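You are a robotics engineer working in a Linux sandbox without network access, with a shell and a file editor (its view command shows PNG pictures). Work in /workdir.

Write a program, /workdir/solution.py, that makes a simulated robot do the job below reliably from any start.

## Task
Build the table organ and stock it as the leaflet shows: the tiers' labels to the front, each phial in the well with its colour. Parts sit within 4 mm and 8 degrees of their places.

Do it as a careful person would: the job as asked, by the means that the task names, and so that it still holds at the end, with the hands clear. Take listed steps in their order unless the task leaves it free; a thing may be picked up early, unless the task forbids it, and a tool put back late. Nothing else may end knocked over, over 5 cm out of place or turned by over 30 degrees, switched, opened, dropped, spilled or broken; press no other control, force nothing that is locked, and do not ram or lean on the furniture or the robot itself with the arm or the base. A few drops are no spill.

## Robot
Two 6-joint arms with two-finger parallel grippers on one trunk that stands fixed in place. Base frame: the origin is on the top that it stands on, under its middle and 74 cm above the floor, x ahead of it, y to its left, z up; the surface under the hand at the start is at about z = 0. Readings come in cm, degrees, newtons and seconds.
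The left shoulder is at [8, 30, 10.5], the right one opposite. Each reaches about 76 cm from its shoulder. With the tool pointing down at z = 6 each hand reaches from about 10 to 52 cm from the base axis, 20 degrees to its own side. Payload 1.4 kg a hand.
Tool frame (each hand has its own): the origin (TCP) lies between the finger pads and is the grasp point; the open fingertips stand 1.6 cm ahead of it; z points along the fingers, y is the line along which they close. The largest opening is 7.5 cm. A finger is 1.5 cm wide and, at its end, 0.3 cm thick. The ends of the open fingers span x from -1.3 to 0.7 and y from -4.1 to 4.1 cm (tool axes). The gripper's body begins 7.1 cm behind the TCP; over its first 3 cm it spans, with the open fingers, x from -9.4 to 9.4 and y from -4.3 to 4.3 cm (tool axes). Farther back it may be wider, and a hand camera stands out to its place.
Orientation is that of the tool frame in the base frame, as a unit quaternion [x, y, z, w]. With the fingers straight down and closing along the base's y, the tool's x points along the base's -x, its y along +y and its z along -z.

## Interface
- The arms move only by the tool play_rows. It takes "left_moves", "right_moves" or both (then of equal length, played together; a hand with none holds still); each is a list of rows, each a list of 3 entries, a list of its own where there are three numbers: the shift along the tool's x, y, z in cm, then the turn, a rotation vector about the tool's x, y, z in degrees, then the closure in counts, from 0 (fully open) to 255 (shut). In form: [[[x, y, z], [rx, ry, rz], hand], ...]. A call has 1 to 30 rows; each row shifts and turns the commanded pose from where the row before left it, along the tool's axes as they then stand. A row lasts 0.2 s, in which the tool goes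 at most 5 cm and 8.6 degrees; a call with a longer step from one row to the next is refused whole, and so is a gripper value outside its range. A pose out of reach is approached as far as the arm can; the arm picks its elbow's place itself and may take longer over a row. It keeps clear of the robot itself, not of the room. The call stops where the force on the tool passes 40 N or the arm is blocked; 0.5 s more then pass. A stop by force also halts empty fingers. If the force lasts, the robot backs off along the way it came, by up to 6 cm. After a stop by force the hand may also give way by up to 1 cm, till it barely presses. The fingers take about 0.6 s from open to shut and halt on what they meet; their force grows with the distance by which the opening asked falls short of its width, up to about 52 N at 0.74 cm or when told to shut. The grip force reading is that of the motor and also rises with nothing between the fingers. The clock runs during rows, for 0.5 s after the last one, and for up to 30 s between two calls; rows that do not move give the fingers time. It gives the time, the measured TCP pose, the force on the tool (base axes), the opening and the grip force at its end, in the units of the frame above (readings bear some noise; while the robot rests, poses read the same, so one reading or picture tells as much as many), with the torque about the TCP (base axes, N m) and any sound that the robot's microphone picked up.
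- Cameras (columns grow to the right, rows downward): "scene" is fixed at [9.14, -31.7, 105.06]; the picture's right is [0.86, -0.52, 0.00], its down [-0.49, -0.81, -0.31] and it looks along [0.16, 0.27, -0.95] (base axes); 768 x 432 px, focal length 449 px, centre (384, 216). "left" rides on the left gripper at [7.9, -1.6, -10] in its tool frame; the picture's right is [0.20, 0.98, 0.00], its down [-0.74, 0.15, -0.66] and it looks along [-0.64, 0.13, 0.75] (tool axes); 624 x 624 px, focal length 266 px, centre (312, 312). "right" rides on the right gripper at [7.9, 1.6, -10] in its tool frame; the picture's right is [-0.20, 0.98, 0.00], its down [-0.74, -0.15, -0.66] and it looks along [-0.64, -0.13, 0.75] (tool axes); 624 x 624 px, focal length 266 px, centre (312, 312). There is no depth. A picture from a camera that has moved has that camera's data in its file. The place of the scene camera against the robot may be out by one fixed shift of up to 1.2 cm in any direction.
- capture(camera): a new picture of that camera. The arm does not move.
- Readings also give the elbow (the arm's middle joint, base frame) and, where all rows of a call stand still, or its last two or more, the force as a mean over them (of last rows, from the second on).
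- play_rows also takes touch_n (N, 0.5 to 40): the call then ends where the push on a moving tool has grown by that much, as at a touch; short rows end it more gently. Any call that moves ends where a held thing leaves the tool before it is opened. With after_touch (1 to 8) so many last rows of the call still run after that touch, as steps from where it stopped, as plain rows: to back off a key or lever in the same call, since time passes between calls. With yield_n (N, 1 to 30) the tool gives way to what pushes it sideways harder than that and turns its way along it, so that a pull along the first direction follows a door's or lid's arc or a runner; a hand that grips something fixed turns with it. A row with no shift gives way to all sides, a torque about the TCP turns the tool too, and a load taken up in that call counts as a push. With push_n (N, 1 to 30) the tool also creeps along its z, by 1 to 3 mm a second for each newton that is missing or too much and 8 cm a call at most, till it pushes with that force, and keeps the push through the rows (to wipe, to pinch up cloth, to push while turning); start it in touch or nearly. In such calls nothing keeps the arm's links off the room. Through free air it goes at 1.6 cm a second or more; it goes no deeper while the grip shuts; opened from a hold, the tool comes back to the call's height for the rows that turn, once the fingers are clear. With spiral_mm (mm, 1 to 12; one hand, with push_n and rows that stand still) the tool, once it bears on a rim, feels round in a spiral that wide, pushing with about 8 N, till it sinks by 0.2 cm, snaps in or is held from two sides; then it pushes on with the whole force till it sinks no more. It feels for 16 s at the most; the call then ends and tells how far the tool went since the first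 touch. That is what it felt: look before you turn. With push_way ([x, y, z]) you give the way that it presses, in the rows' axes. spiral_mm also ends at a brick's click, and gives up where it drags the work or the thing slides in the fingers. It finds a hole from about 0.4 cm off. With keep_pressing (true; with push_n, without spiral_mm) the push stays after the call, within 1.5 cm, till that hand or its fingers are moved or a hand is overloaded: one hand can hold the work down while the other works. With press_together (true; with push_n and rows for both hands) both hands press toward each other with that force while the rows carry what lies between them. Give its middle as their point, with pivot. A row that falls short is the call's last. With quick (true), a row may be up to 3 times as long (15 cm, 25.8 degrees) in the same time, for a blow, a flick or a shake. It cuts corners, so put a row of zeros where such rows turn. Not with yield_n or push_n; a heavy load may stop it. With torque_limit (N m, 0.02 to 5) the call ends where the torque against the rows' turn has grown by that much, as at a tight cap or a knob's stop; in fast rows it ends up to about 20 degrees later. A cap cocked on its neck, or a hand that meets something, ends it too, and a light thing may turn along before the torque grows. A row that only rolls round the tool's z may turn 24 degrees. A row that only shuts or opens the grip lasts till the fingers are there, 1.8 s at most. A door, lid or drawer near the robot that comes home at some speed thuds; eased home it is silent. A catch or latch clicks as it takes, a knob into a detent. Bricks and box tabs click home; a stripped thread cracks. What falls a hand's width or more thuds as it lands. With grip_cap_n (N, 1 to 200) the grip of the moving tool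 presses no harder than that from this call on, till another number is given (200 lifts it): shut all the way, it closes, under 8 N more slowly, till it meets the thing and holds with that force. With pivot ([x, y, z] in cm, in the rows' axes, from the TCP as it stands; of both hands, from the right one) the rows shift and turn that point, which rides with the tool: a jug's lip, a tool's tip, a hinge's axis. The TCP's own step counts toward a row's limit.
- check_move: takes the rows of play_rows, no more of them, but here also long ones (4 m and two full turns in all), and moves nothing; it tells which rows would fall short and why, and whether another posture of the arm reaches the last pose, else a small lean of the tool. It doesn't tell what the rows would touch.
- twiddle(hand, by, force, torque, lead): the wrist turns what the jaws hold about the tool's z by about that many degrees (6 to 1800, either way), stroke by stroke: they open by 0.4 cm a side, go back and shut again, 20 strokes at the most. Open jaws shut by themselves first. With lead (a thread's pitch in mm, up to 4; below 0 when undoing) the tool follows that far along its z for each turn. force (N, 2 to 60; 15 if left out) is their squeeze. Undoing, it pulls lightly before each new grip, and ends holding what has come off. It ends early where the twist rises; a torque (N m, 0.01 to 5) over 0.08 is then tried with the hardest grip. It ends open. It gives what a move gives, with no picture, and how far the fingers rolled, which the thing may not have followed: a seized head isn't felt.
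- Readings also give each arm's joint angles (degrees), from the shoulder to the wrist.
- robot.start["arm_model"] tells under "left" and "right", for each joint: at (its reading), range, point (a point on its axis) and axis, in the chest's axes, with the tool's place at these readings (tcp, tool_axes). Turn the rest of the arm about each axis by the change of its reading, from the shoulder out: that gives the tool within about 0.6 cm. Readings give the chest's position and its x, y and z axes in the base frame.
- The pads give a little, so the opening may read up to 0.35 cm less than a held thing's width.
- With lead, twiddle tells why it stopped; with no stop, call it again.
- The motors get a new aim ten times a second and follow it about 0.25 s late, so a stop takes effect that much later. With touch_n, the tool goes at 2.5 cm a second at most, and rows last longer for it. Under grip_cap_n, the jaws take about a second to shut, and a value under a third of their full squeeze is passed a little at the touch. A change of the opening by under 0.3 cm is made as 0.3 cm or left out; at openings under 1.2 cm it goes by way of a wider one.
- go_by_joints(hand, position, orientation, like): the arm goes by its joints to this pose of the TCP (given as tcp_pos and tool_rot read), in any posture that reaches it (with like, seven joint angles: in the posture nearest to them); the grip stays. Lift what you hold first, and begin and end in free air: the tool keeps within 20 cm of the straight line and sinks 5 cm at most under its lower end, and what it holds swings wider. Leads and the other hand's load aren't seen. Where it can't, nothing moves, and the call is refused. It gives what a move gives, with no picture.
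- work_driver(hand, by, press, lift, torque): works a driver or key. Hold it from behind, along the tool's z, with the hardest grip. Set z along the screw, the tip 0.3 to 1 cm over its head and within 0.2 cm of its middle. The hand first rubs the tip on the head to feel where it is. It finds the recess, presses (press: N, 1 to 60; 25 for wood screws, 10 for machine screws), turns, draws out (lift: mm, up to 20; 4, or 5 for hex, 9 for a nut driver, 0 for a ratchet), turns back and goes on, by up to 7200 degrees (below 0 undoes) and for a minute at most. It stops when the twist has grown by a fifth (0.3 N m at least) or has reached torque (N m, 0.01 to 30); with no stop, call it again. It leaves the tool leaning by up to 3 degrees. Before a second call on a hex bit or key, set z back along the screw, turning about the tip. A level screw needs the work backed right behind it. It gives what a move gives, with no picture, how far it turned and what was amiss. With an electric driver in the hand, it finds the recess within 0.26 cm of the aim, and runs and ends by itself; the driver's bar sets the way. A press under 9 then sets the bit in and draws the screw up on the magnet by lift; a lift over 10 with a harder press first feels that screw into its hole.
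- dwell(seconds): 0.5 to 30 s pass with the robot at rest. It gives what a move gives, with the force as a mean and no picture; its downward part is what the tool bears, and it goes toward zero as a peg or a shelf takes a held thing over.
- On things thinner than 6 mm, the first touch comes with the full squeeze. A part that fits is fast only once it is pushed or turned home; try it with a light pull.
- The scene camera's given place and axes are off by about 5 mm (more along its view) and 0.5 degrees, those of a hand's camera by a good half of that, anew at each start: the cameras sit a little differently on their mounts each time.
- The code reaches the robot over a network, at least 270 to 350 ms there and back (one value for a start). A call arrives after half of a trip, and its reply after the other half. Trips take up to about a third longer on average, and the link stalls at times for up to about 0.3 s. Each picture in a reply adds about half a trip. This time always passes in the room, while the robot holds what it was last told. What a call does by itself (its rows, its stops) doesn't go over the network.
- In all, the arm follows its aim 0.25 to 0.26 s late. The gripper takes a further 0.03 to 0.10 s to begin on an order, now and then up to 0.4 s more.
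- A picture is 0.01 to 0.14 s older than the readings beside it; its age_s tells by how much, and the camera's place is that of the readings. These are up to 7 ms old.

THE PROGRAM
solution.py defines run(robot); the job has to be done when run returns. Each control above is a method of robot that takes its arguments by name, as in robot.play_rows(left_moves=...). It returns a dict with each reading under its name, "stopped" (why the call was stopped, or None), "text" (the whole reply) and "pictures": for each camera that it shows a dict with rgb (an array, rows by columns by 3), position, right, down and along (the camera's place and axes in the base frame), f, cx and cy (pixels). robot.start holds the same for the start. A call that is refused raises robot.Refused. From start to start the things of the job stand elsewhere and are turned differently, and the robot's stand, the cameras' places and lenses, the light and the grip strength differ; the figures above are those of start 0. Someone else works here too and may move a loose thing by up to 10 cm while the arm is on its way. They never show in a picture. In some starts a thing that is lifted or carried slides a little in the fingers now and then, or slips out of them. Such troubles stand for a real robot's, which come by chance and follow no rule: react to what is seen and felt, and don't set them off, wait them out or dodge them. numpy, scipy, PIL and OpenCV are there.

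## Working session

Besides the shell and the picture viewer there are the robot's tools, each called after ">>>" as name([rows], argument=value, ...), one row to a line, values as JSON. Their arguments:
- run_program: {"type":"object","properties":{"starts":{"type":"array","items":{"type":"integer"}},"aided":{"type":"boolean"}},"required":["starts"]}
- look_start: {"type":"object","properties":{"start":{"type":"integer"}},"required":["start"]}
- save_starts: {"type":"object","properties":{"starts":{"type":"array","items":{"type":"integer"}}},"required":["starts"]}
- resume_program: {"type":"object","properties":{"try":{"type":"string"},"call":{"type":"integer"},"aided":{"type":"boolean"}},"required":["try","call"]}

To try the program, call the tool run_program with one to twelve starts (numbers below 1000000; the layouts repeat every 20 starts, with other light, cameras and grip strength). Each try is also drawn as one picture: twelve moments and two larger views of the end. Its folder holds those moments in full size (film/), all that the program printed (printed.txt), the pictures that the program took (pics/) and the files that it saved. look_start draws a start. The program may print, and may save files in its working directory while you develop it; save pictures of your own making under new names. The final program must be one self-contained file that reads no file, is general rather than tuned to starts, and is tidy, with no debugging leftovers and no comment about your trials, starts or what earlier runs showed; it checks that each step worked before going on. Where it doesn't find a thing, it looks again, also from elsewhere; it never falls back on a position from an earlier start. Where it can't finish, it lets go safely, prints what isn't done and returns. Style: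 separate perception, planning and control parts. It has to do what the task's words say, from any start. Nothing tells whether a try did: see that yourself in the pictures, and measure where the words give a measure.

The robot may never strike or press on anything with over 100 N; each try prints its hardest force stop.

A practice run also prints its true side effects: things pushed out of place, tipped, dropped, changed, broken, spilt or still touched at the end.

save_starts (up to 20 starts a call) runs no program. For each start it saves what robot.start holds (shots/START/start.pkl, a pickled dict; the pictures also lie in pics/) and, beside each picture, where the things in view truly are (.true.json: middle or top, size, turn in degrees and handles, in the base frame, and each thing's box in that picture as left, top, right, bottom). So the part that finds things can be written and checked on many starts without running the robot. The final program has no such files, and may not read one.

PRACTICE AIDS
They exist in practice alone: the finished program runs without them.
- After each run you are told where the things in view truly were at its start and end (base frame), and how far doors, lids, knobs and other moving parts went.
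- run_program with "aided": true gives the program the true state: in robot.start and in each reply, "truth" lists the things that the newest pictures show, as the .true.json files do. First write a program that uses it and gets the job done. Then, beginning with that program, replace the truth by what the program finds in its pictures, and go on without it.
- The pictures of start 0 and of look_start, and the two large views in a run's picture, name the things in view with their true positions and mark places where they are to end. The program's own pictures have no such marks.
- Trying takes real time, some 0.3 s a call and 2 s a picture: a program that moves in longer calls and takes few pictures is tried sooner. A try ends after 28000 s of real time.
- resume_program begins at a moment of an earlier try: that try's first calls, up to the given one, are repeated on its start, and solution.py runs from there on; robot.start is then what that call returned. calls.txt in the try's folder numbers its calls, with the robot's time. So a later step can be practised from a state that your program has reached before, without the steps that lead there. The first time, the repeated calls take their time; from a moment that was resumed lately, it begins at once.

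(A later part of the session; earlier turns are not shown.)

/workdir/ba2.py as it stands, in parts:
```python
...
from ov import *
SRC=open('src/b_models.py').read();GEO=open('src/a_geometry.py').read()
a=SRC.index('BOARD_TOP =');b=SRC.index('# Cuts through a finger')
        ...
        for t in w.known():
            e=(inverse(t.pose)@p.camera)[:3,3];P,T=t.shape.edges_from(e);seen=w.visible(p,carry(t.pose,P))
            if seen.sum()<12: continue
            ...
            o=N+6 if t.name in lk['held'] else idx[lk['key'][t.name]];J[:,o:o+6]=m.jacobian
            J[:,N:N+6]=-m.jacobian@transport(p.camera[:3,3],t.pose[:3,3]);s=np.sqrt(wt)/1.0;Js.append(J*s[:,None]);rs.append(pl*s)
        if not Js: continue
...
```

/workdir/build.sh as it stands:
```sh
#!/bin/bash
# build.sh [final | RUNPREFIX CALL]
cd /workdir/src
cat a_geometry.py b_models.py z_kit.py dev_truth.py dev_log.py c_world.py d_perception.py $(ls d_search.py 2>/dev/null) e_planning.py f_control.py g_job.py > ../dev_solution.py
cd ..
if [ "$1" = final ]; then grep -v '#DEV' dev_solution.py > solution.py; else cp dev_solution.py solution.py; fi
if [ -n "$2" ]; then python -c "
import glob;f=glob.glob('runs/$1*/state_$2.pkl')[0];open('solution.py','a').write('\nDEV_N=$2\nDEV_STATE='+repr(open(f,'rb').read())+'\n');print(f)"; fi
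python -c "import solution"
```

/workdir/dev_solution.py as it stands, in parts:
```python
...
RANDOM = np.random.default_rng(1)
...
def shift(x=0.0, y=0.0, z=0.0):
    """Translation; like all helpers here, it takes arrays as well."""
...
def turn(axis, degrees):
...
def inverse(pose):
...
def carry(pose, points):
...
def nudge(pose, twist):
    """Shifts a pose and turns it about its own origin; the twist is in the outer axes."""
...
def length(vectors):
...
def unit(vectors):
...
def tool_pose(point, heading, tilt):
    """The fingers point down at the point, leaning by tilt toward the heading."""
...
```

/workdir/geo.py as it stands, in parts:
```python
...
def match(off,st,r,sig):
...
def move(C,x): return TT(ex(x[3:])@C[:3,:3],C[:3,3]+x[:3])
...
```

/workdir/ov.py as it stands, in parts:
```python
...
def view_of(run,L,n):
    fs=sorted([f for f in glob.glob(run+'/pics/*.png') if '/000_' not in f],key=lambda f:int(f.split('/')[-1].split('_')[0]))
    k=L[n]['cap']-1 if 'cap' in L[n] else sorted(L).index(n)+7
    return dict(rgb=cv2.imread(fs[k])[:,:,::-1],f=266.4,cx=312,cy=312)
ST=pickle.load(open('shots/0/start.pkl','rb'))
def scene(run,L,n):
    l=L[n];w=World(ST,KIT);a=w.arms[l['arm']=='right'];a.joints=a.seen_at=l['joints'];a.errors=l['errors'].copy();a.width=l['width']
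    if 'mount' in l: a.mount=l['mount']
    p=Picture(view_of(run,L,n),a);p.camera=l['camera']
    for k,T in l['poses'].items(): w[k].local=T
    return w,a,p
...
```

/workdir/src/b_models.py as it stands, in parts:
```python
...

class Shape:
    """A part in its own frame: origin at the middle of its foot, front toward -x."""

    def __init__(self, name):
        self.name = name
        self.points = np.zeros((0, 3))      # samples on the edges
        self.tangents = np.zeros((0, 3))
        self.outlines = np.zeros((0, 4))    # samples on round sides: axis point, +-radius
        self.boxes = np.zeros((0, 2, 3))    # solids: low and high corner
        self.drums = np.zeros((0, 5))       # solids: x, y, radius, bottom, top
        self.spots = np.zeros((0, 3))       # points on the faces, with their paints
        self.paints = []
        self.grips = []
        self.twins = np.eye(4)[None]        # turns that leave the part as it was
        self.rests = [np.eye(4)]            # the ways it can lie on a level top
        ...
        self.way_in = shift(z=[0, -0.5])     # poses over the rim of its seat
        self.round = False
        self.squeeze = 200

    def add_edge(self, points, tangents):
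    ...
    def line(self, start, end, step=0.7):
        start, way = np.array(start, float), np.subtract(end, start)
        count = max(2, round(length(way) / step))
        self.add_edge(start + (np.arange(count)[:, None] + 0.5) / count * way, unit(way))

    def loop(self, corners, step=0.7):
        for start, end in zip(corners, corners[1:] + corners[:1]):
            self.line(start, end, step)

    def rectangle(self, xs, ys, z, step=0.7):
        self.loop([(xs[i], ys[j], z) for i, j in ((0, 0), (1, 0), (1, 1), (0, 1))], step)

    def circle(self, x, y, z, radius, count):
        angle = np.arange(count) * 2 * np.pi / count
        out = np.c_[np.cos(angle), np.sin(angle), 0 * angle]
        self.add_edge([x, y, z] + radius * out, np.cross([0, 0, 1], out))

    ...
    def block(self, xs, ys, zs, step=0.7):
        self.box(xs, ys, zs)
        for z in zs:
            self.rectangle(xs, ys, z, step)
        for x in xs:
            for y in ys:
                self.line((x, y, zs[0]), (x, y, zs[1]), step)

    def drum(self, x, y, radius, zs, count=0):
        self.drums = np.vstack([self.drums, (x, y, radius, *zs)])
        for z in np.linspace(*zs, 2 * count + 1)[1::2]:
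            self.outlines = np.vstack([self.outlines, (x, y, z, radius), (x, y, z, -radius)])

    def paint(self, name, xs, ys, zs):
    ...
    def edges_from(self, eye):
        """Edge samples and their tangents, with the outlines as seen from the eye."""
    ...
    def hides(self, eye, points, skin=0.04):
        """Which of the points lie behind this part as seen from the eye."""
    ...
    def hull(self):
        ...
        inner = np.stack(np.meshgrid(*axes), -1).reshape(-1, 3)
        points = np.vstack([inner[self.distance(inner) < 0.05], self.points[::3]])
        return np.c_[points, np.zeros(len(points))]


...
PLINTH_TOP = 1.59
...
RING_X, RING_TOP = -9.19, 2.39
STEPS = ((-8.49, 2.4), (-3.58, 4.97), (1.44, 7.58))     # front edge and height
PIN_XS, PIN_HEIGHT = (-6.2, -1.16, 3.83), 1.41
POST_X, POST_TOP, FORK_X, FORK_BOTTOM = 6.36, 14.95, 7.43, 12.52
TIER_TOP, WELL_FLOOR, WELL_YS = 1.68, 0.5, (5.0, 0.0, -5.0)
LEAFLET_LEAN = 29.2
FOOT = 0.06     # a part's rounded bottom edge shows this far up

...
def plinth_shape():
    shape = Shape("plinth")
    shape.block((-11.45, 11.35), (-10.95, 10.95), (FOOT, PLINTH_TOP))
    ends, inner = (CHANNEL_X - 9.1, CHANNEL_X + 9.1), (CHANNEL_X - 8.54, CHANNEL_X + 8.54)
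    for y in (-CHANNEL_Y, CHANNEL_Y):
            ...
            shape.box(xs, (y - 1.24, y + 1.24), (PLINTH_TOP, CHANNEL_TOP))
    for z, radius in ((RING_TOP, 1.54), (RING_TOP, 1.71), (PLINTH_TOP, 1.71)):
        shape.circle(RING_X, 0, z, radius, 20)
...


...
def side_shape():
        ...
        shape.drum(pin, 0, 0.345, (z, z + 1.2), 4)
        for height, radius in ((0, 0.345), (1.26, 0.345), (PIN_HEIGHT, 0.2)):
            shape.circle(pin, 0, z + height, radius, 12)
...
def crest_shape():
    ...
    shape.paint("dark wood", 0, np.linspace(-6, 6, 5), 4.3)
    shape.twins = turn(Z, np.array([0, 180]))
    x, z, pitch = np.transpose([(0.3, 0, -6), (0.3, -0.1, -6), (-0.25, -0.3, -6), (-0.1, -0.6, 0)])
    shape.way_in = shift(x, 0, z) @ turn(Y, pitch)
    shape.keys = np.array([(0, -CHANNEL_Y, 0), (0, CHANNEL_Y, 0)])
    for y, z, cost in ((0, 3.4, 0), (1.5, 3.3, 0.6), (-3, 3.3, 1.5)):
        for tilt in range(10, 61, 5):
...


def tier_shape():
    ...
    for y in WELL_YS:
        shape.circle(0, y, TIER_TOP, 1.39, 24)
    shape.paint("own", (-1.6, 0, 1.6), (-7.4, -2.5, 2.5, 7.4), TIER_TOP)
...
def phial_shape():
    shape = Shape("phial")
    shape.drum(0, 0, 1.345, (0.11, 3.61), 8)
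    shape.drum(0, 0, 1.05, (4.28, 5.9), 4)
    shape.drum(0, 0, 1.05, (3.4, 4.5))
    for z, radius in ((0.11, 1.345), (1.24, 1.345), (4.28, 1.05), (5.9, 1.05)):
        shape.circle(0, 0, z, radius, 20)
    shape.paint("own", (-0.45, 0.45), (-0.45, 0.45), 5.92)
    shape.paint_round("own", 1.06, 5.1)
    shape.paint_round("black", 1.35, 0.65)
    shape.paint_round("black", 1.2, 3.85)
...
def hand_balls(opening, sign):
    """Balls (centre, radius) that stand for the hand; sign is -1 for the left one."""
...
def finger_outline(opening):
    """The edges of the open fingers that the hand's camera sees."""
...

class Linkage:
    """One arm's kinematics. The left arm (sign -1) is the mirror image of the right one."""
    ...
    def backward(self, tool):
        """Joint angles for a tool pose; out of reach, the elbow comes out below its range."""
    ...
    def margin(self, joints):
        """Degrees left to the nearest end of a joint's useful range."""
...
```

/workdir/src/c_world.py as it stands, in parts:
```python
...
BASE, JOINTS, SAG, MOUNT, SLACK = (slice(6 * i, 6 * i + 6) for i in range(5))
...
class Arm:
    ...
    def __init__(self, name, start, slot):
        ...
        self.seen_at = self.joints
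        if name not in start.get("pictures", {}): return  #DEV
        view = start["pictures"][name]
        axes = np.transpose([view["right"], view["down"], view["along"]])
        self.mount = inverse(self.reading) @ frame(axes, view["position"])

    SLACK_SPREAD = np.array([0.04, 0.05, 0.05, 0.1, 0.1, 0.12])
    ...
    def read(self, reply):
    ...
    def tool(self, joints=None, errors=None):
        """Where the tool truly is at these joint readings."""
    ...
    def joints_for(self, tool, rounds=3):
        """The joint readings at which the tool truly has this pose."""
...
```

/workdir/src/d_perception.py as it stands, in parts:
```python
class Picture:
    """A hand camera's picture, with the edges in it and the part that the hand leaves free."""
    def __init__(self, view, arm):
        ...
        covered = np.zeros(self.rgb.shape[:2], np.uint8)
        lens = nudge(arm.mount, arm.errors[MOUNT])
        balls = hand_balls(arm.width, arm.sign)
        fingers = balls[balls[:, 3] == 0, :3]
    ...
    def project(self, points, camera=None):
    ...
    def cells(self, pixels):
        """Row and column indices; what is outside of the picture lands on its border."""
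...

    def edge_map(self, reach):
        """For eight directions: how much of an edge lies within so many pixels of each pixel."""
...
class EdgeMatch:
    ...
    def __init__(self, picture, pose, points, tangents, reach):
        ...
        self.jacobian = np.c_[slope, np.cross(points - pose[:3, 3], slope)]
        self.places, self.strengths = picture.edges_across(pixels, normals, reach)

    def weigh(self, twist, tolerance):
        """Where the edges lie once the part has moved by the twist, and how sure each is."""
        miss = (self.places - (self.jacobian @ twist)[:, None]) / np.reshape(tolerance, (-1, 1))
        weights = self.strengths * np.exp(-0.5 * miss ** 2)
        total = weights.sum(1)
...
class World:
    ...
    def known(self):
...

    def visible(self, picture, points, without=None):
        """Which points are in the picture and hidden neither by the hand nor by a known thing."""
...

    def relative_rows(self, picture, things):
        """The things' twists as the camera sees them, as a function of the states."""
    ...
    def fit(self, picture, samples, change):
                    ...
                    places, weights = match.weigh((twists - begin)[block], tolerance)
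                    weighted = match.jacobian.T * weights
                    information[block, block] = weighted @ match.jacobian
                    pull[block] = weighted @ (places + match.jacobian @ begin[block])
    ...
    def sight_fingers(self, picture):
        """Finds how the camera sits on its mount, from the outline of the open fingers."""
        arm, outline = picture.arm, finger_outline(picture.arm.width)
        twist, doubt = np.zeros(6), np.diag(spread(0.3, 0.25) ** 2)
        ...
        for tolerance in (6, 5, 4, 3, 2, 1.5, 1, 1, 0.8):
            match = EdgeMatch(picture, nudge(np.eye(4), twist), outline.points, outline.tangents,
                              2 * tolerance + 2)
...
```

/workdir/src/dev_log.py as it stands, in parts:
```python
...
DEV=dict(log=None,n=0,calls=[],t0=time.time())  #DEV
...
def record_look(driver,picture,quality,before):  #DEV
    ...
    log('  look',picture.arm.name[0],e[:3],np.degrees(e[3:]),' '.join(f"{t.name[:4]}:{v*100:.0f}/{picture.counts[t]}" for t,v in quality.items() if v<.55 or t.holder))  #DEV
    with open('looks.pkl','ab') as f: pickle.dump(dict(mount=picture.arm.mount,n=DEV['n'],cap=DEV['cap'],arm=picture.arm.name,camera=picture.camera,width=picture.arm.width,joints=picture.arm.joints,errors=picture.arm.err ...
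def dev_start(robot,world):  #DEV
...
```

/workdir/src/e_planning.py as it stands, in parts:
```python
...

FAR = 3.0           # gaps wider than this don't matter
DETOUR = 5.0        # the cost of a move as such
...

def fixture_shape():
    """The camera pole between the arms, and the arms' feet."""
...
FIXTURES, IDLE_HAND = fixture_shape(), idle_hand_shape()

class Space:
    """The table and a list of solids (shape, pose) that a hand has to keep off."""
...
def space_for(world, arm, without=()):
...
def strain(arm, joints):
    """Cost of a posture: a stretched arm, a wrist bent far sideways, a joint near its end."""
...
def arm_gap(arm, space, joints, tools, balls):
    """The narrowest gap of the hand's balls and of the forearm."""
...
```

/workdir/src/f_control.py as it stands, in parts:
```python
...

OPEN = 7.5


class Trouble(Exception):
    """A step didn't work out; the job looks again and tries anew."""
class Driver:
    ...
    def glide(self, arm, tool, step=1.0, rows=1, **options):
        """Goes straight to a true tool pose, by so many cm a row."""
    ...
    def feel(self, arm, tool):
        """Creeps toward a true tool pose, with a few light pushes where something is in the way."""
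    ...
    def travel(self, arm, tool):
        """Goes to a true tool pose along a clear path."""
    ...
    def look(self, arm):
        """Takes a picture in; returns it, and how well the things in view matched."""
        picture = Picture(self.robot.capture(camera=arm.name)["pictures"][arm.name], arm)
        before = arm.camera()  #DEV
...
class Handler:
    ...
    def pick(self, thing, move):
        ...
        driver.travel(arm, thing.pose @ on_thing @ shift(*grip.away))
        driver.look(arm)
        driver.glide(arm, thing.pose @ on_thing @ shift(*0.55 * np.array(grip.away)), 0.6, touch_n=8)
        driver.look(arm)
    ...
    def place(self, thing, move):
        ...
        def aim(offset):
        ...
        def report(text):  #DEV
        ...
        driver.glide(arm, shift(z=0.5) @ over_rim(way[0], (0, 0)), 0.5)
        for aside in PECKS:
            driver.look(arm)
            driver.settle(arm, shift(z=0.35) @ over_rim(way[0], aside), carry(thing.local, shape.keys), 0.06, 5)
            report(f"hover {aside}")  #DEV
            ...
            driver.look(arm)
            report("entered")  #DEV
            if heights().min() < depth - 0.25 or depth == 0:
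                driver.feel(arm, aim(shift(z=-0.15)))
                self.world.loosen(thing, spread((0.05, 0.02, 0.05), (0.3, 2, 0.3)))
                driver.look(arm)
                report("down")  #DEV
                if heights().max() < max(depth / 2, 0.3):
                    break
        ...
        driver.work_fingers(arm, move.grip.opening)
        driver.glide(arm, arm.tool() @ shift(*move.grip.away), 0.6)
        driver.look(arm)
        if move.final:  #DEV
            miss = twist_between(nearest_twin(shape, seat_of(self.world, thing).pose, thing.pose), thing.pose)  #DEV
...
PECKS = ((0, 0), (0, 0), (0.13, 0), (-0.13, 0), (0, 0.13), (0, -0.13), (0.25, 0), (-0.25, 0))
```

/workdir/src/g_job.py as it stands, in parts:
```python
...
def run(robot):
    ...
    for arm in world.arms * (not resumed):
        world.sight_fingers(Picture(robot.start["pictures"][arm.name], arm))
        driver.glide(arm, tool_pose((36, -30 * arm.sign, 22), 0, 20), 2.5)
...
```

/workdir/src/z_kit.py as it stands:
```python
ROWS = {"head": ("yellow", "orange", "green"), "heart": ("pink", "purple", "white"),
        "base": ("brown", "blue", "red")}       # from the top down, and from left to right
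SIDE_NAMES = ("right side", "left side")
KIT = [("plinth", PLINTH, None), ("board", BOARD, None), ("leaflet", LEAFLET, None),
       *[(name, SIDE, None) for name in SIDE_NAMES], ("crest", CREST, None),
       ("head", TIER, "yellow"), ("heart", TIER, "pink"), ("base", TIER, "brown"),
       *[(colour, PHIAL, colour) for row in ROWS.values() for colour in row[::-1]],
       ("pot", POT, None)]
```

View /workdir/v/a.png

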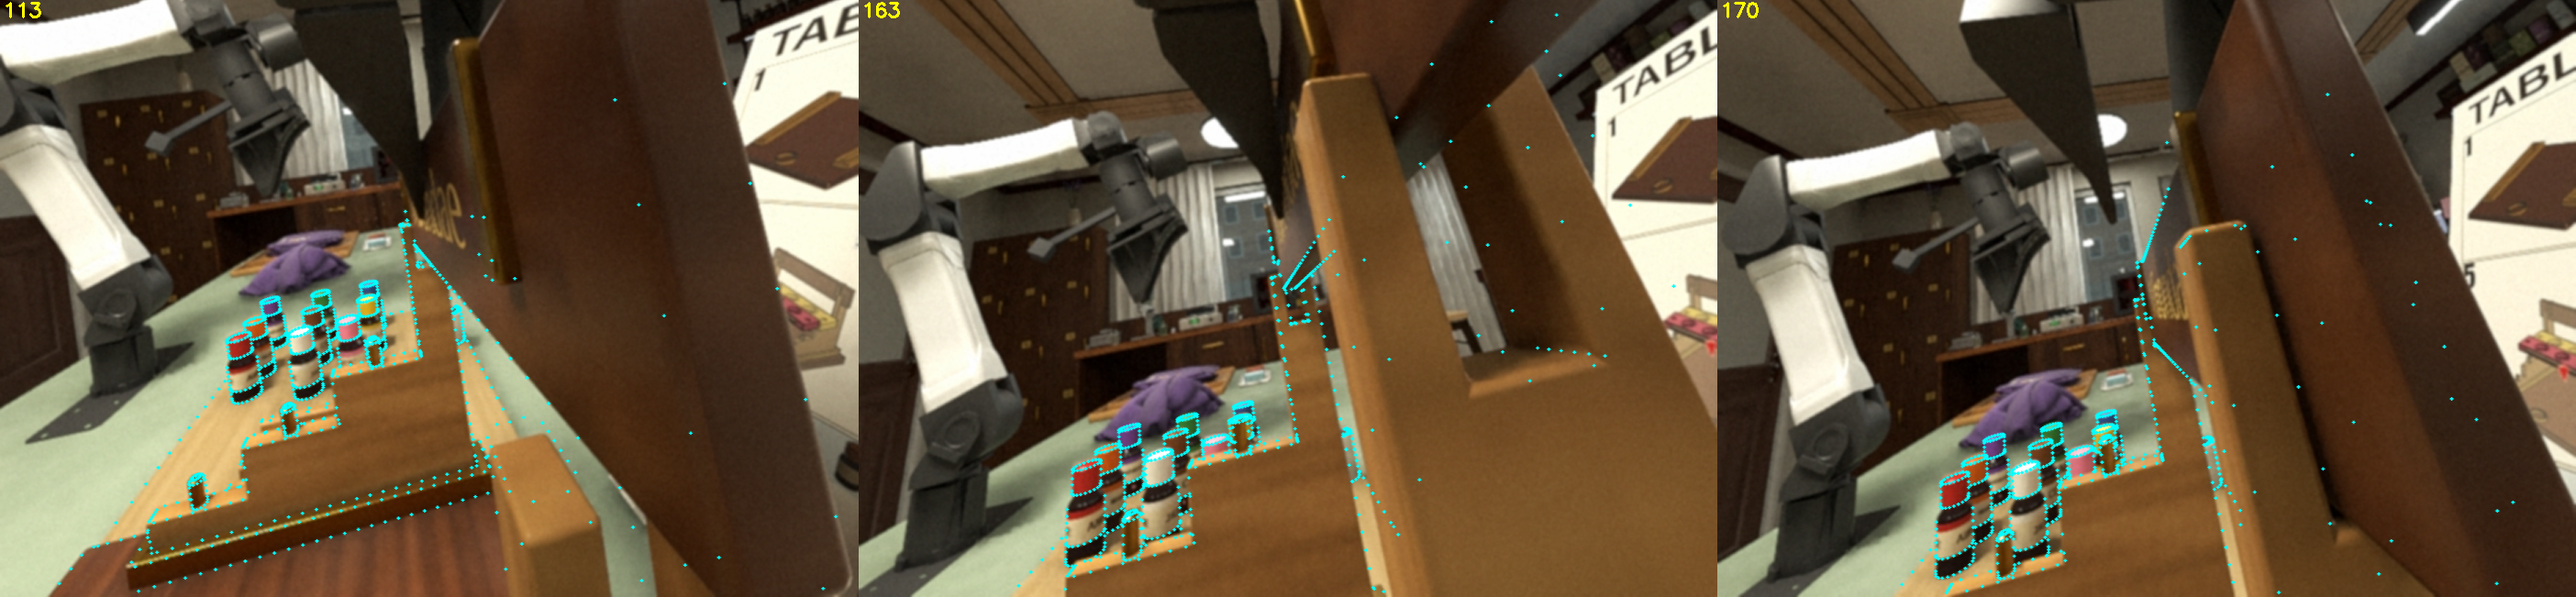

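```bash
cd /workdir; cp -r src src_011; python - <<'E'
import re
def rep(a,b):
    global s
    assert a in s,a
    s=s.replace(a,b)
s=open('src/b_models.py').read()
s=re.sub(r", step=[\d.]+","",s)
rep('''class Shape:
''','''STEP = 0.15     # between the samples on an edge


class Shape:
''')
rep("round(length(way) / step)","round(length(way) / STEP)");rep("self.line(start, end, step)","self.line(start, end)");rep("(0, 1))], step)","(0, 1))])")
rep("self.rectangle(xs, ys, z, step)","self.rectangle(xs, ys, z)");rep("(x, y, zs[1]), step)","(x, y, zs[1]))")
rep("""    def circle(self, x, y, z, radius, count):
        angle = np.arange(count) * 2 * np.pi / count
""","""    def circle(self, x, y, z, radius):
        angle = np.linspace(0, 2 * np.pi, round(2 * np.pi * radius / STEP), endpoint=False)
""")
rep("""    def drum(self, x, y, radius, zs, count=0):
        self.drums = np.vstack([self.drums, (x, y, radius, *zs)])
        for z in np.linspace(*zs, 2 * count + 1)[1::2]:
            self.outlines = np.vstack([self.outlines, (x, y, z, radius), (x, y, z, -radius)])
""","""    def drum(self, x, y, radius, zs, outlined=False):
        self.drums = np.vstack([self.drums, (x, y, radius, *zs)])
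        if outlined:
            heights = np.arange(zs[0] + STEP / 2, zs[1], STEP)
            self.outlines = np.vstack([self.outlines, [(x, y, z, way * radius)
                                                       for way in (-1, 1) for z in heights]])
""")
s=re.sub(r"(shape\.circle\(.*), \d+\)\n",r"\1)\n",s)
s=re.sub(r"(shape\.drum\(.*\)), \d\)\n",r"\1, outlined=True)\n",s)
rep("self.points[::3]","self.points[::12]")
rep("shape.line((x, -0.4, z), (x, 0.4, z))","shape.line((x, -0.45, z), (x, 0.45, z))")
rep("[(0.3, 0, -6), (0.3, -0.1, -6), (-0.25, -0.3, -6), (-0.1, -0.6, 0)])","[(0.25, 0, -7), (0.25, -0.1, -7), (-0.3, -0.3, -7), (-0.3, -0.7, -6),\n                                (-0.1, -1, 0)])")
rep("""        self.round = False
""","""        self.round = False
        self.watched = False                # the other hand's camera helps to seat it
""")
rep("""    shape.twins = turn(Z, np.array([0, 180]))
""","""    shape.twins = turn(Z, np.array([0, 180]))
    shape.watched = True
""")
rep("""    for y, z, cost in ((0, 3.4, 0), (1.5, 3.3, 0.6), (-3, 3.3, 1.5)):""","""    for y, z, cost in ((0, 3.4, 0), (1.5, 3.3, 0.6), (-3, 3.3, 1.5)):""")
# fixtures move to the models
p=open('src/e_planning.py').read();a=p.index("def fixture_shape");b=p.index("class Space")
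fx=p[a:b];p=p[:a]+p[b:]
rep("class Linkage:",fx+"class Linkage:")
open('src/b_models.py','w').write(s)
p+='''def plan_view(world, arm, points, floor):
    """A clear tool pose above the floor from which the arm's camera sees many of the points.

    Returns the pose and which points it sees, or None.
    """
    count = 600
    aims = points[RANDOM.integers(len(points), size=count)]
    distance = RANDOM.uniform(20, 36, count)
    sight = arm.mount[:3, 3] + distance[:, None] * (arm.mount[:3, :3] @ unit(np.array([0, -0.35, 1])))
    tools = tool_pose(aims.T, RANDOM.uniform(-100, 100, count), RANDOM.uniform(5, 60, count)) @ shift(*-sight.T)
    joints = arm.joints_for(tools, 1)
    costs = strain(arm, joints) + length(joints - arm.joints) / 60
    fit = np.flatnonzero((arm.linkage.margin(joints) > 4) & (tools[:, Z, 3] > floor) & (costs < 6))
    if len(fit):
        gaps = arm_gap(arm, space_for(world, arm), joints[fit], tools[fit], hand_balls(OPEN, arm.sign))
        fit = fit[gaps > 0.95 * FAR][:40]
    best, view = (0, None), View(arm)
    for i in fit:
        view.camera = tools[i] @ arm.mount
        seen = world.visible(view, points)
        worth = (seen / np.maximum(length(points - view.camera[:3, 3]), 25)).sum() / (1 + costs[i] / 8)
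        best = max(best, (worth, (tools[i], seen)), key=lambda option: option[0])
    return best[1]


'''
p=p.replace("FAR = 3.0 ","OPEN = 7.5\nFAR = 3.0 ")
open('src/e_planning.py','w').write(p)

s=open('src/c_world.py').read()
rep("""        view = start["pictures"][name]
""","""        view = start["pictures"][name]
        self.size = np.array(view["rgb"].shape[1::-1])
        self.focal, self.centre = view["f"], np.array([view["cx"], view["cy"]]) - 0.5
""")
rep("""        if name not in start.get("pictures", {}): return  #DEV
""","""        self.size, self.focal, self.centre = np.array([624, 624]), 266.4, np.array([311.5, 311.5])  #DEV
        if name not in start.get("pictures", {}): return  #DEV
""")
open('src/c_world.py','w').write(s)

s=open('src/d_perception.py').read()
a=s.index("class Picture:");b=s.index("        lens = nudge(arm.mount, arm.errors[MOUNT])\n        balls")
s=s[:a]+'''class View:
    """A hand camera at a pose, and the part of its picture that the hand leaves free."""

    def __init__(self, arm):
        self.arm, self.camera = arm, arm.camera()
        self.size, self.focal, self.centre = arm.size, arm.focal, arm.centre
        covered = np.zeros(self.size[::-1], np.uint8)
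'''+s[b:]
rep('''    def edge_map(self, reach):''','''    def edge_samples(self, shape, pose, spacing=4):
        """The shape's edge samples, thinned to lie about so many pixels apart."""
        camera = inverse(pose) @ self.camera
        points, tangents = shape.edges_from(camera[:3, 3])
        apart = length(self.project(points + STEP * tangents, camera) - self.project(points, camera))
        kept = np.arange(len(points)) * 0.618034 % 1 < apart / spacing
        return points[kept], tangents[kept]


class Picture(View):
    """A picture taken by a hand camera, with the edges in it."""

    def __init__(self, rgb, arm):
        super().__init__(arm)
        self.rgb = cv2.GaussianBlur(rgb.astype(np.float32), (0, 0), 0.6)
        self.edge_maps = {}

    def edge_map(self, reach):''')
rep("""        self.places, self.strengths =""","""        self.model_error = 0.02 * picture.focal / depth[:, 0]
        self.places, self.strengths =""")
rep('''        """Where the edges lie once the part has moved by the twist, and how sure each is."""
        miss = (self.places - (self.jacobian @ twist)[:, None]) / np.reshape(tolerance, (-1, 1))
''','''        """Where the edges lie once the part has moved by the twist, and how sure each is."""
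        miss = (self.places - (self.jacobian @ twist)[:, None]) / np.hypot(tolerance, self.model_error)[:, None]
''')
rep("""                    weighted = match.jacobian.T * weights
                    information""","""                    weighted = match.jacobian.T * weights / (1 + match.model_error ** 2)
                    information""")
a=s.index("    def visible(");b=s.index("    def relative_rows(")
s=s[:a]+'''    def visible(self, view, points, without=None):
        """Which points are in view, and hidden neither by a hand nor by a known thing."""
        seen = view.free[view.cells(view.project(points))]
        solids = [(thing.shape, thing.pose) for thing in self.known() if thing is not without]
        solids += [(IDLE_HAND, arm.tool()) for arm in self.arms if arm is not view.arm]
        for shape, pose in solids:
            if seen.any():
                back = inverse(pose)
                seen[seen] = ~shape.hides((back @ view.camera)[:3, 3], carry(back, points[seen]))
        return seen

    def samples(self, view, thing):
        pose = thing.pose
        points, tangents = view.edge_samples(thing.shape, pose)
        seen = self.visible(view, carry(pose, points))
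        return points[seen], tangents[seen]

'''+s[b:]
rep("""        arm, outline = picture.arm, finger_outline(picture.arm.width)""","""        arm, outline = picture.arm, finger_outline(picture.arm.width)""")
rep("outline.points, outline.tangents,","outline.points[::2], outline.tangents[::2],")
open('src/d_perception.py','w').write(s)

s=open('src/f_control.py').read()
rep("OPEN = 7.5\n\n\n","")
rep("""["pictures"][arm.name], arm)""","""["pictures"][arm.name]["rgb"], arm)""")
rep("""        for aside in PECKS:
            driver.look(arm)
""","""        eyes = [arm]

        def look():
            for each in eyes:
                driver.look(each)

        for attempt, aside in enumerate(PECKS):
            if len(eyes) == 1 and (shape.watched or attempt):
                other = self.world.arms[arm is self.world.arms[0]]
                view = plan_view(self.world, other, carry(thing.pose, shape.points[::8]), 12)
                if view:
                    driver.travel(other, view[0])
                    eyes.insert(0, other)
            look()
""")
rep("""            driver.look(arm)
            report("entered")""","""            look()
            report("entered")""")
rep("""                driver.look(arm)
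                report("down")""","""                look()
                report("down")""")
rep("""        driver.glide(arm, arm.tool() @ shift(*move.grip.away), 0.6)
        driver.look(arm)
""","""        driver.glide(arm, arm.tool() @ shift(*move.grip.away), 0.6)
        look()
""")
rep("driver.feel(arm, aim(shift(z=-0.15)))","driver.feel(arm, aim(shift(z=-0.05)))")
open('src/f_control.py','w').write(s)
s=open('src/g_job.py').read()
rep('Picture(robot.start["pictures"][arm.name], arm)','Picture(robot.start["pictures"][arm.name]["rgb"], arm)')
open('src/g_job.py','w').write(s)
s=open('ov.py').read()
rep("return dict(rgb=cv2.imread(fs[k])[:,:,::-1],f=266.4,cx=312,cy=312)","return cv2.imread(fs[k])[:,:,::-1]")
rep("    p=Picture(view_of","    o=w.arms[l['arm']!='right'];o.joints=l.get('other',o.linkage.backward(tool_pose((25,-33*o.sign,22),0,20)))\n    p=Picture(view_of")
open('ov.py','w').write(s)
s=open('src/dev_log.py').read()
rep("dict(mount=picture.arm.mount,","dict(other=w.arms[picture.arm is w.arms[0]].joints,mount=picture.arm.mount,")
open('src/dev_log.py','w').write(s)
s=open('ba2.py').read()
rep("e=(inverse(t.pose)@p.camera)[:3,3];P,T=t.shape.edges_from(e);seen=w.visible(p,carry(t.pose,P))","e=(inverse(t.pose)@p.camera)[:3,3];P,T=t.shape.edges_from(e);W=carry(t.pose,P);seen=np.arange(len(P))*.618034%1<length(p.project(W+STEP*T@t.pose[:3,:3].T)-p.project(W))/4;seen[seen]=w.visible(p,W[seen])")
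rep("s=np.sqrt(wt)/1.0","s=np.sqrt(wt/(1+m.model_error**2))")
open('ba2.py','w').write(s)
E
./build.sh; time python ba2.py 5 011:2 009 | tail -12
```

```text
BOARD_TOP = 1.2
PL: 1.59>1.582  2.0>2.006±0.02  8.8>8.806  2.76>2.754  9.19>9.174±0.02  2.39>2.387±0.01  8.49>8.482  2.4>2.370  3.58>3.572  4.97>4.951  1.44>1.449  7.58>7.556  6.2>6.209  1.16>1.185  3.83>3.831  1.41>1.429  6.36>6.343  14.95>14.987±0.01  7.43>7.408  12.52>12.521±0.01  1.68>1.667  5.0>5.009  0.0>0.002  0.06>0.024  
def board_shape: 12.49>12.476  14.25>14.315  39.3>39.304±0.03  40.9>40.887  14.5>14.507  0.74>0.739  19.0>19.008  0.62>0.638  0.51>0.509  1.18>1.206  
def plinth_shape: 11.45>11.426±0.02  11.35>11.340±0.02  10.95>10.949  9.1>9.101  8.54>8.544  1.24>1.235  0.54>0.537  2.58>2.580  2.72>2.724±0.01  1.54>1.578  1.71>1.725  
def leaflet_shape: 21.1>21.100±0.05  30.15>30.150±0.05  
def side_shape: 0.455>0.433  8.48>8.479  0.483>0.486  0.345>0.341  1.26>1.277  0.2>0.201  0.45>0.450±0.05  
def crest_shape: 0.363>0.362  10.34>10.345  0.08>0.069±0.01  4.35>4.347  0.67>0.675  7.57>7.569  8.14>8.116  1.42>1.418±0.01  4.36>4.360±0.01  
def tier_shape: 2.3>2.292  0.385>0.408  1.39>1.402  
def phial_shape: 1.345>1.351  0.11>0.129  1.05>1.050  4.28>4.289  5.9>5.918  1.24>1.267  
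def pot_shape: 1.37>1.368  3.39>3.403±0.01  1.13>1.133  
011_start0 plinth [33.53 -9.01  1.2 ] [0.   0.   0.02] | 011_start0 right side [ 35.55 -17.84   2.79] [ 0.02 -0.    0.1 ] | 011_start0 left side [35.51 -0.2   2.81] [ 0.   -0.01  0.16] | 009_start0 plinth [33.49 -9.01  1.2 ] [0.   0.   0.02] | 009_start0 right side [ 35.54 -17.83   2.79] [-0.02 -0.03  0.2 ] | 009_start0 left side [35.52 -0.23  2.8 ] [ 0.03  0.01 -0.12] | {('0', 'right'): array([-0.01,  0.01, -0.06,  0.1 ]), ('0', 'left'): array([ 0.08,  0.05,  0.04, -0.03])}
real	0m51.213s
user	1m28.657s
sys	0m0.540s
```

```bash
cd /workdir; python - <<'E'
def rep(a,b):
    global s
    assert a in s,a
    s=s.replace(a,b)
s=open('src/b_models.py').read()
rep("((-8.49, 2.4), (-3.58, 4.97), (1.44, 7.58))","((-8.48, 2.38), (-3.57, 4.96), (1.44, 7.57))")
rep("(-6.2, -1.16, 3.83), 1.41","(-6.2, -1.19, 3.82), 1.43");rep("6.36, 14.95, 7.43, 12.52","6.34, 14.98, 7.41, 12.52")
rep("TIER_TOP, WELL_FLOOR, WELL_YS = 1.68","TIER_TOP, WELL_FLOOR, WELL_YS = 1.67");rep("FOOT = 0.06","FOOT = 0.03");rep("14.25","14.31");rep("-12.49","-12.48")
rep("(-11.45, 11.35)","(-11.43, 11.35)");rep("0.455","0.435");rep("0.483","0.485");rep("(1.26, 0.345)","(1.28, 0.345)");rep("0.385","0.4");rep("TIER_TOP, 1.39","TIER_TOP, 1.4")
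rep("((0.11, 1.345), (1.24, 1.345), (4.28, 1.05), (5.9, 1.05))","((0.13, 1.35), (1.27, 1.35), (4.29, 1.05), (5.92, 1.05))");rep("1.345, (0.11","1.35, (0.13");rep("(4.28, 5.9)","(4.29, 5.92)");rep("0.45), 5.92)","0.45), 5.95)")
rep("(RING_TOP, 1.54), (RING_TOP, 1.71), (PLINTH_TOP, 1.71)","(RING_TOP, 1.56), (RING_TOP, 1.72), (PLINTH_TOP, 1.72)");rep("8.14","8.12");rep("1.18","1.2")
rep("1.35, 0.65)","1.36, 0.65)")
open('src/b_models.py','w').write(s)
E
./build.sh
```

```text
(no output)
```

>>> run_program(starts=[21,25,28,37], aided=true)

```text
start 21: the program crashed; ended at 370 s after 257 calls; force stops 0; side effects: pupil tier heart is still touched; picture: runs/012_start21/film.png
truly, at the start (base frame, cm): stepped organ side middle [34.5, 10.0, 8.7], turned -90.0 degrees; organ crest board middle [34.5, -23.5, 3.4], turned 0.0 degrees; base note tier middle [34.5, -37.3, 2.1], turned -180.0 degrees; brown capped phial middle [32.9, 20.4, 4.2], turned 87.0 degrees; blue capped phial middle [37.4, 28.0, 4.2], turned -90.0 degrees; heart note tier middle [34.5, -45.1, 2.1], turned -180.0 degrees; pink capped phial middle [37.4, 16.0, 4.2], turned -90.0 degrees; purple capped phial middle [25.0, 28.0, 4.2], turned -90.0 degrees; white capped phial middle [31.2, 16.0, 4.2], turned -90.0 degrees; head note tier middle [34.5, -29.5, 2.1], turned -180.0 degrees; yellow capped phial middle [37.4, 22.0, 4.2], turned -90.0 degrees; orange capped phial middle [25.0, 22.0, 4.2], turned -90.0 degrees; green capped phial middle [31.2, 28.0, 4.2], turned -90.0 degrees; china blotter pot middle [43.2, 25.2, 4.3], turned 11.0 degrees; table organ plinth middle [33.5, -9.0, 2.6], turned -90.0 degrees; organ parts board middle [34.5, -9.0, 1.2], turned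 -90.0 degrees
truly, at the end (base frame, cm): stepped organ side middle [35.1, -0.5, 4.9], turned -90.0 degrees; stepped organ side middle [35.5, -17.1, 10.3], turned -90.0 degrees; organ crest board middle [47.2, -6.5, 3.4], turned 90.0 degrees; base note tier middle [34.5, -37.3, 2.1], turned 180.0 degrees; brown capped phial middle [32.9, 20.4, 4.2], turned 87.0 degrees; blue capped phial middle [37.4, 28.0, 4.2], turned -90.0 degrees; red capped phial middle [25.0, 16.0, 4.2], turned -90.0 degrees; heart note tier middle [34.2, -9.1, 10.4], turned -90.0 degrees; pink capped phial middle [37.4, 16.0, 4.2], turned -90.0 degrees; purple capped phial middle [25.0, 28.0, 4.2], turned -90.0 degrees; white capped phial middle [31.2, 16.0, 4.2], turned -90.0 degrees; head note tier middle [39.4, -8.4, 9.4], turned -90.0 degrees; yellow capped phial middle [37.4, 22.0, 4.2], turned -90.0 degrees; orange capped phial middle [25.0, 22.0, 4.2], turned -90.0 degrees; green capped phial middle [31.2, 28.0, 4.2], turned -90.0 degrees; china blotter pot middle [43.2, 25.2, 4.3], turned 11.0 degrees
Traceback (most recent call last):
  File "solution.py", line 1461, in run
    handler.place(thing, move)
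    ~~~~~~~~~~~~~^^^^^^^^^^^^^
  File "solution.py", line 1414, in place
    raise Trouble("it doesn't go in")
<run_path>.Trouble: it doesn't go in

start 25: the program crashed; ended at 696 s after 464 calls; force stops 0; side effects: none; picture: runs/012_start25/film.png
truly, at the start (base frame, cm): stepped organ side middle [29.5, 0.5, 8.7], turned -90.0 degrees; stepped organ side middle [29.5, 5.0, 8.7], turned -90.0 degrees; organ crest board middle [29.5, -28.5, 3.4], turned 0.0 degrees; base note tier middle [29.5, -42.3, 2.1], turned -180.0 degrees; brown capped phial middle [26.2, 17.0, 4.2], turned -90.0 degrees; blue capped phial middle [32.4, 23.0, 4.2], turned -90.0 degrees; red capped phial middle [20.0, 11.0, 4.2], turned -90.0 degrees; heart note tier middle [33.8, -50.3, 2.1], turned 13.0 degrees; pink capped phial middle [32.4, 11.0, 4.2], turned -90.0 degrees; purple capped phial middle [20.0, 23.0, 4.2], turned -90.0 degrees; white capped phial middle [26.2, 11.0, 4.2], turned -90.0 degrees; head note tier middle [29.5, -34.5, 2.1], turned -180.0 degrees; yellow capped phial middle [32.4, 17.0, 4.2], turned -90.0 degrees; orange capped phial middle [20.0, 17.0, 4.2], turned -90.0 degrees; green capped phial middle [27.5, 22.7, 4.2], turned 147.0 degrees; china blotter pot middle [42.4, 19.2, 4.3], turned 52.0 degrees
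truly, at the end (base frame, cm): stepped organ side middle [30.5, -22.8, 10.3], turned -90.0 degrees; stepped organ side middle [30.5, -5.2, 10.3], turned -90.0 degrees; organ crest board middle [37.9, -13.9, 17.5], turned 90.0 degrees; base note tier middle [24.4, -14.0, 6.1], turned -90.0 degrees; brown capped phial middle [26.2, 17.0, 4.2], turned -90.0 degrees; blue capped phial middle [32.4, 23.0, 4.2], turned -90.0 degrees; red capped phial middle [24.5, -19.0, 8.7], turned -140.0 degrees; heart note tier middle [29.4, -14.0, 8.7], turned -90.0 degrees; pink capped phial middle [29.4, -9.1, 11.3], turned -130.0 degrees; purple capped phial middle [29.4, -14.1, 11.3], turned -160.0 degrees; white capped phial middle [29.5, -19.0, 11.3], turned -149.0 degrees; head note tier middle [34.4, -14.0, 11.3], turned -90.0 degrees; yellow capped phial middle [34.4, -9.0, 13.9], turned -170.0 degrees; orange capped phial middle [34.4, -14.0, 13.9], turned -160.0 degrees; green capped phial middle [34.5, -19.0, 13.9], turned 80.0 degrees; china blotter pot middle [42.4, 19.2, 4.3], turned 52.0 degrees
Traceback (most recent call last):
  File "solution.py", line 1456, in run
    log("MOVE", name, move.arm.name, round(move.cost, 1), move.grip.width, move.final, "tilt", round(np.degrees(np.arccos(-move.grip.pose[2, 2]))))  #DEV
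                      ^^^^^^^^
AttributeError: 'NoneType' object has no attribute 'arm'

start 28: the program crashed; ended at 54 s after 37 calls; force stops 0; side effects: none; picture: runs/012_start28/film.png
truly, at the start (base frame, cm): stepped organ side middle [34.5, 5.5, 8.7], turned -90.0 degrees; stepped organ side middle [34.5, 10.0, 8.7], turned -90.0 degrees; organ crest board middle [34.5, -23.5, 3.4], turned 0.0 degrees; base note tier middle [34.5, -37.3, 2.1], turned -180.0 degrees; brown capped phial middle [31.2, 22.0, 4.2], turned -90.0 degrees; blue capped phial middle [37.1, 29.2, 4.2], turned 96.0 degrees; red capped phial middle [25.0, 16.0, 4.2], turned -90.0 degrees; heart note tier middle [38.1, -47.8, 2.1], turned 6.0 degrees; pink capped phial middle [37.4, 16.0, 4.2], turned -90.0 degrees; purple capped phial middle [25.0, 28.0, 4.2], turned -90.0 degrees; white capped phial middle [31.2, 16.0, 4.2], turned -90.0 degrees; head note tier middle [34.5, -29.5, 2.1], turned -180.0 degrees; yellow capped phial middle [37.4, 22.0, 4.2], turned -90.0 degrees; orange capped phial middle [25.0, 22.0, 4.2], turned -90.0 degrees; green capped phial middle [31.2, 28.0, 4.2], turned -90.0 degrees; china blotter pot middle [53.3, 19.3, 1.4], turned -91.0 degrees
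truly, at the end (base frame, cm): stepped organ side middle [35.9, -11.0, 10.3], turned -86.0 degrees; stepped organ side middle [34.5, 10.0, 8.7], turned -90.0 degrees; organ crest board middle [34.5, -23.5, 3.4], turned 0.0 degrees; base note tier middle [34.5, -37.3, 2.1], turned 180.0 degrees; brown capped phial middle [31.2, 22.0, 4.2], turned -90.0 degrees; blue capped phial middle [37.1, 29.2, 4.2], turned 96.0 degrees; red capped phial middle [25.0, 16.0, 4.2], turned -90.0 degrees; heart note tier middle [38.1, -47.8, 2.1], turned 6.0 degrees; pink capped phial middle [37.4, 16.0, 4.2], turned -90.0 degrees; purple capped phial middle [25.0, 28.0, 4.2], turned -90.0 degrees; white capped phial middle [31.2, 16.0, 4.2], turned -90.0 degrees; head note tier middle [34.5, -29.5, 2.1], turned 180.0 degrees; yellow capped phial middle [37.4, 22.0, 4.2], turned -90.0 degrees; orange capped phial middle [25.0, 22.0, 4.2], turned -90.0 degrees; green capped phial middle [31.2, 28.0, 4.2], turned -90.0 degrees; china blotter pot middle [53.3, 19.3, 1.4], turned -91.0 degrees
Traceback (most recent call last):
  File "solution.py", line 1461, in run
    handler.place(thing, move)
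    ~~~~~~~~~~~~~^^^^^^^^^^^^^
  File "solution.py", line 1378, in place
    driver.travel(arm, aim(shift(*move.end.lift)))
    ~~~~~~~~~~~~~^^^^^^^^^^^^^^^^^^^^^^^^^^^^^^^^^
  File "solution.py", line 1306, in travel
    raise Trouble(stopped)
<run_path>.Trouble: stopped in row 11 (right hand): the held thing left the tool; the commanded pose is now the measured one

start 37: the program crashed; ended at 185 s after 126 calls; force stops 0; side effects: none; picture: runs/012_start37/film.png
truly, at the start (base frame, cm): stepped organ side middle [34.5, 15.5, 8.7], turned -90.0 degrees; stepped organ side middle [34.5, 20.0, 8.7], turned -90.0 degrees; organ crest board middle [34.5, -13.5, 3.4], turned 0.0 degrees; base note tier middle [34.5, -27.3, 2.1], turned -180.0 degrees; brown capped phial middle [31.2, 32.0, 4.2], turned -90.0 degrees; blue capped phial middle [38.8, 40.0, 4.2], turned -98.0 degrees; red capped phial middle [25.0, 26.0, 4.2], turned -90.0 degrees; heart note tier middle [34.5, -35.1, 2.1], turned -180.0 degrees; pink capped phial middle [39.4, 25.4, 4.2], turned 42.0 degrees; purple capped phial middle [25.0, 38.0, 4.2], turned -90.0 degrees; white capped phial middle [31.2, 26.0, 4.2], turned -90.0 degrees; head note tier middle [34.5, -19.5, 2.1], turned -180.0 degrees; yellow capped phial middle [37.4, 32.0, 4.2], turned -90.0 degrees; orange capped phial middle [26.6, 32.1, 4.2], turned 127.0 degrees; green capped phial middle [31.2, 38.0, 4.2], turned -90.0 degrees; china blotter pot middle [42.0, 35.0, 4.3], turned -134.0 degrees
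truly, at the end (base frame, cm): stepped organ side middle [35.4, -7.9, 10.3], turned -90.0 degrees; stepped organ side middle [35.4, 9.8, 10.3], turned -90.0 degrees; organ crest board middle [42.8, 0.9, 17.5], turned -90.0 degrees; base note tier middle [34.5, -27.3, 2.1], turned 180.0 degrees; brown capped phial middle [31.2, 32.0, 4.2], turned -90.0 degrees; blue capped phial middle [38.8, 40.0, 4.2], turned -98.0 degrees; red capped phial middle [25.0, 26.0, 4.2], turned -90.0 degrees; heart note tier middle [34.5, -35.1, 2.1], turned 180.0 degrees; pink capped phial middle [39.4, 25.4, 4.2], turned 42.0 degrees; purple capped phial middle [25.0, 38.0, 4.2], turned -90.0 degrees; white capped phial middle [31.2, 26.0, 4.2], turned -90.0 degrees; head note tier middle [34.5, -19.5, 2.1], turned 180.0 degrees; yellow capped phial middle [37.4, 32.0, 4.2], turned -90.0 degrees; orange capped phial middle [26.6, 32.1, 4.2], turned 127.0 degrees; green capped phial middle [31.2, 38.0, 4.2], turned -90.0 degrees; china blotter pot middle [42.0, 35.0, 4.3], turned -134.0 degrees
Traceback (most recent call last):
  File "solution.py", line 1456, in run
    log("MOVE", name, move.arm.name, round(move.cost, 1), move.grip.width, move.final, "tilt", round(np.degrees(np.arccos(-move.grip.pose[2, 2]))))  #DEV
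                      ^^^^^^^^
AttributeError: 'NoneType' object has no attribute 'arm'
```

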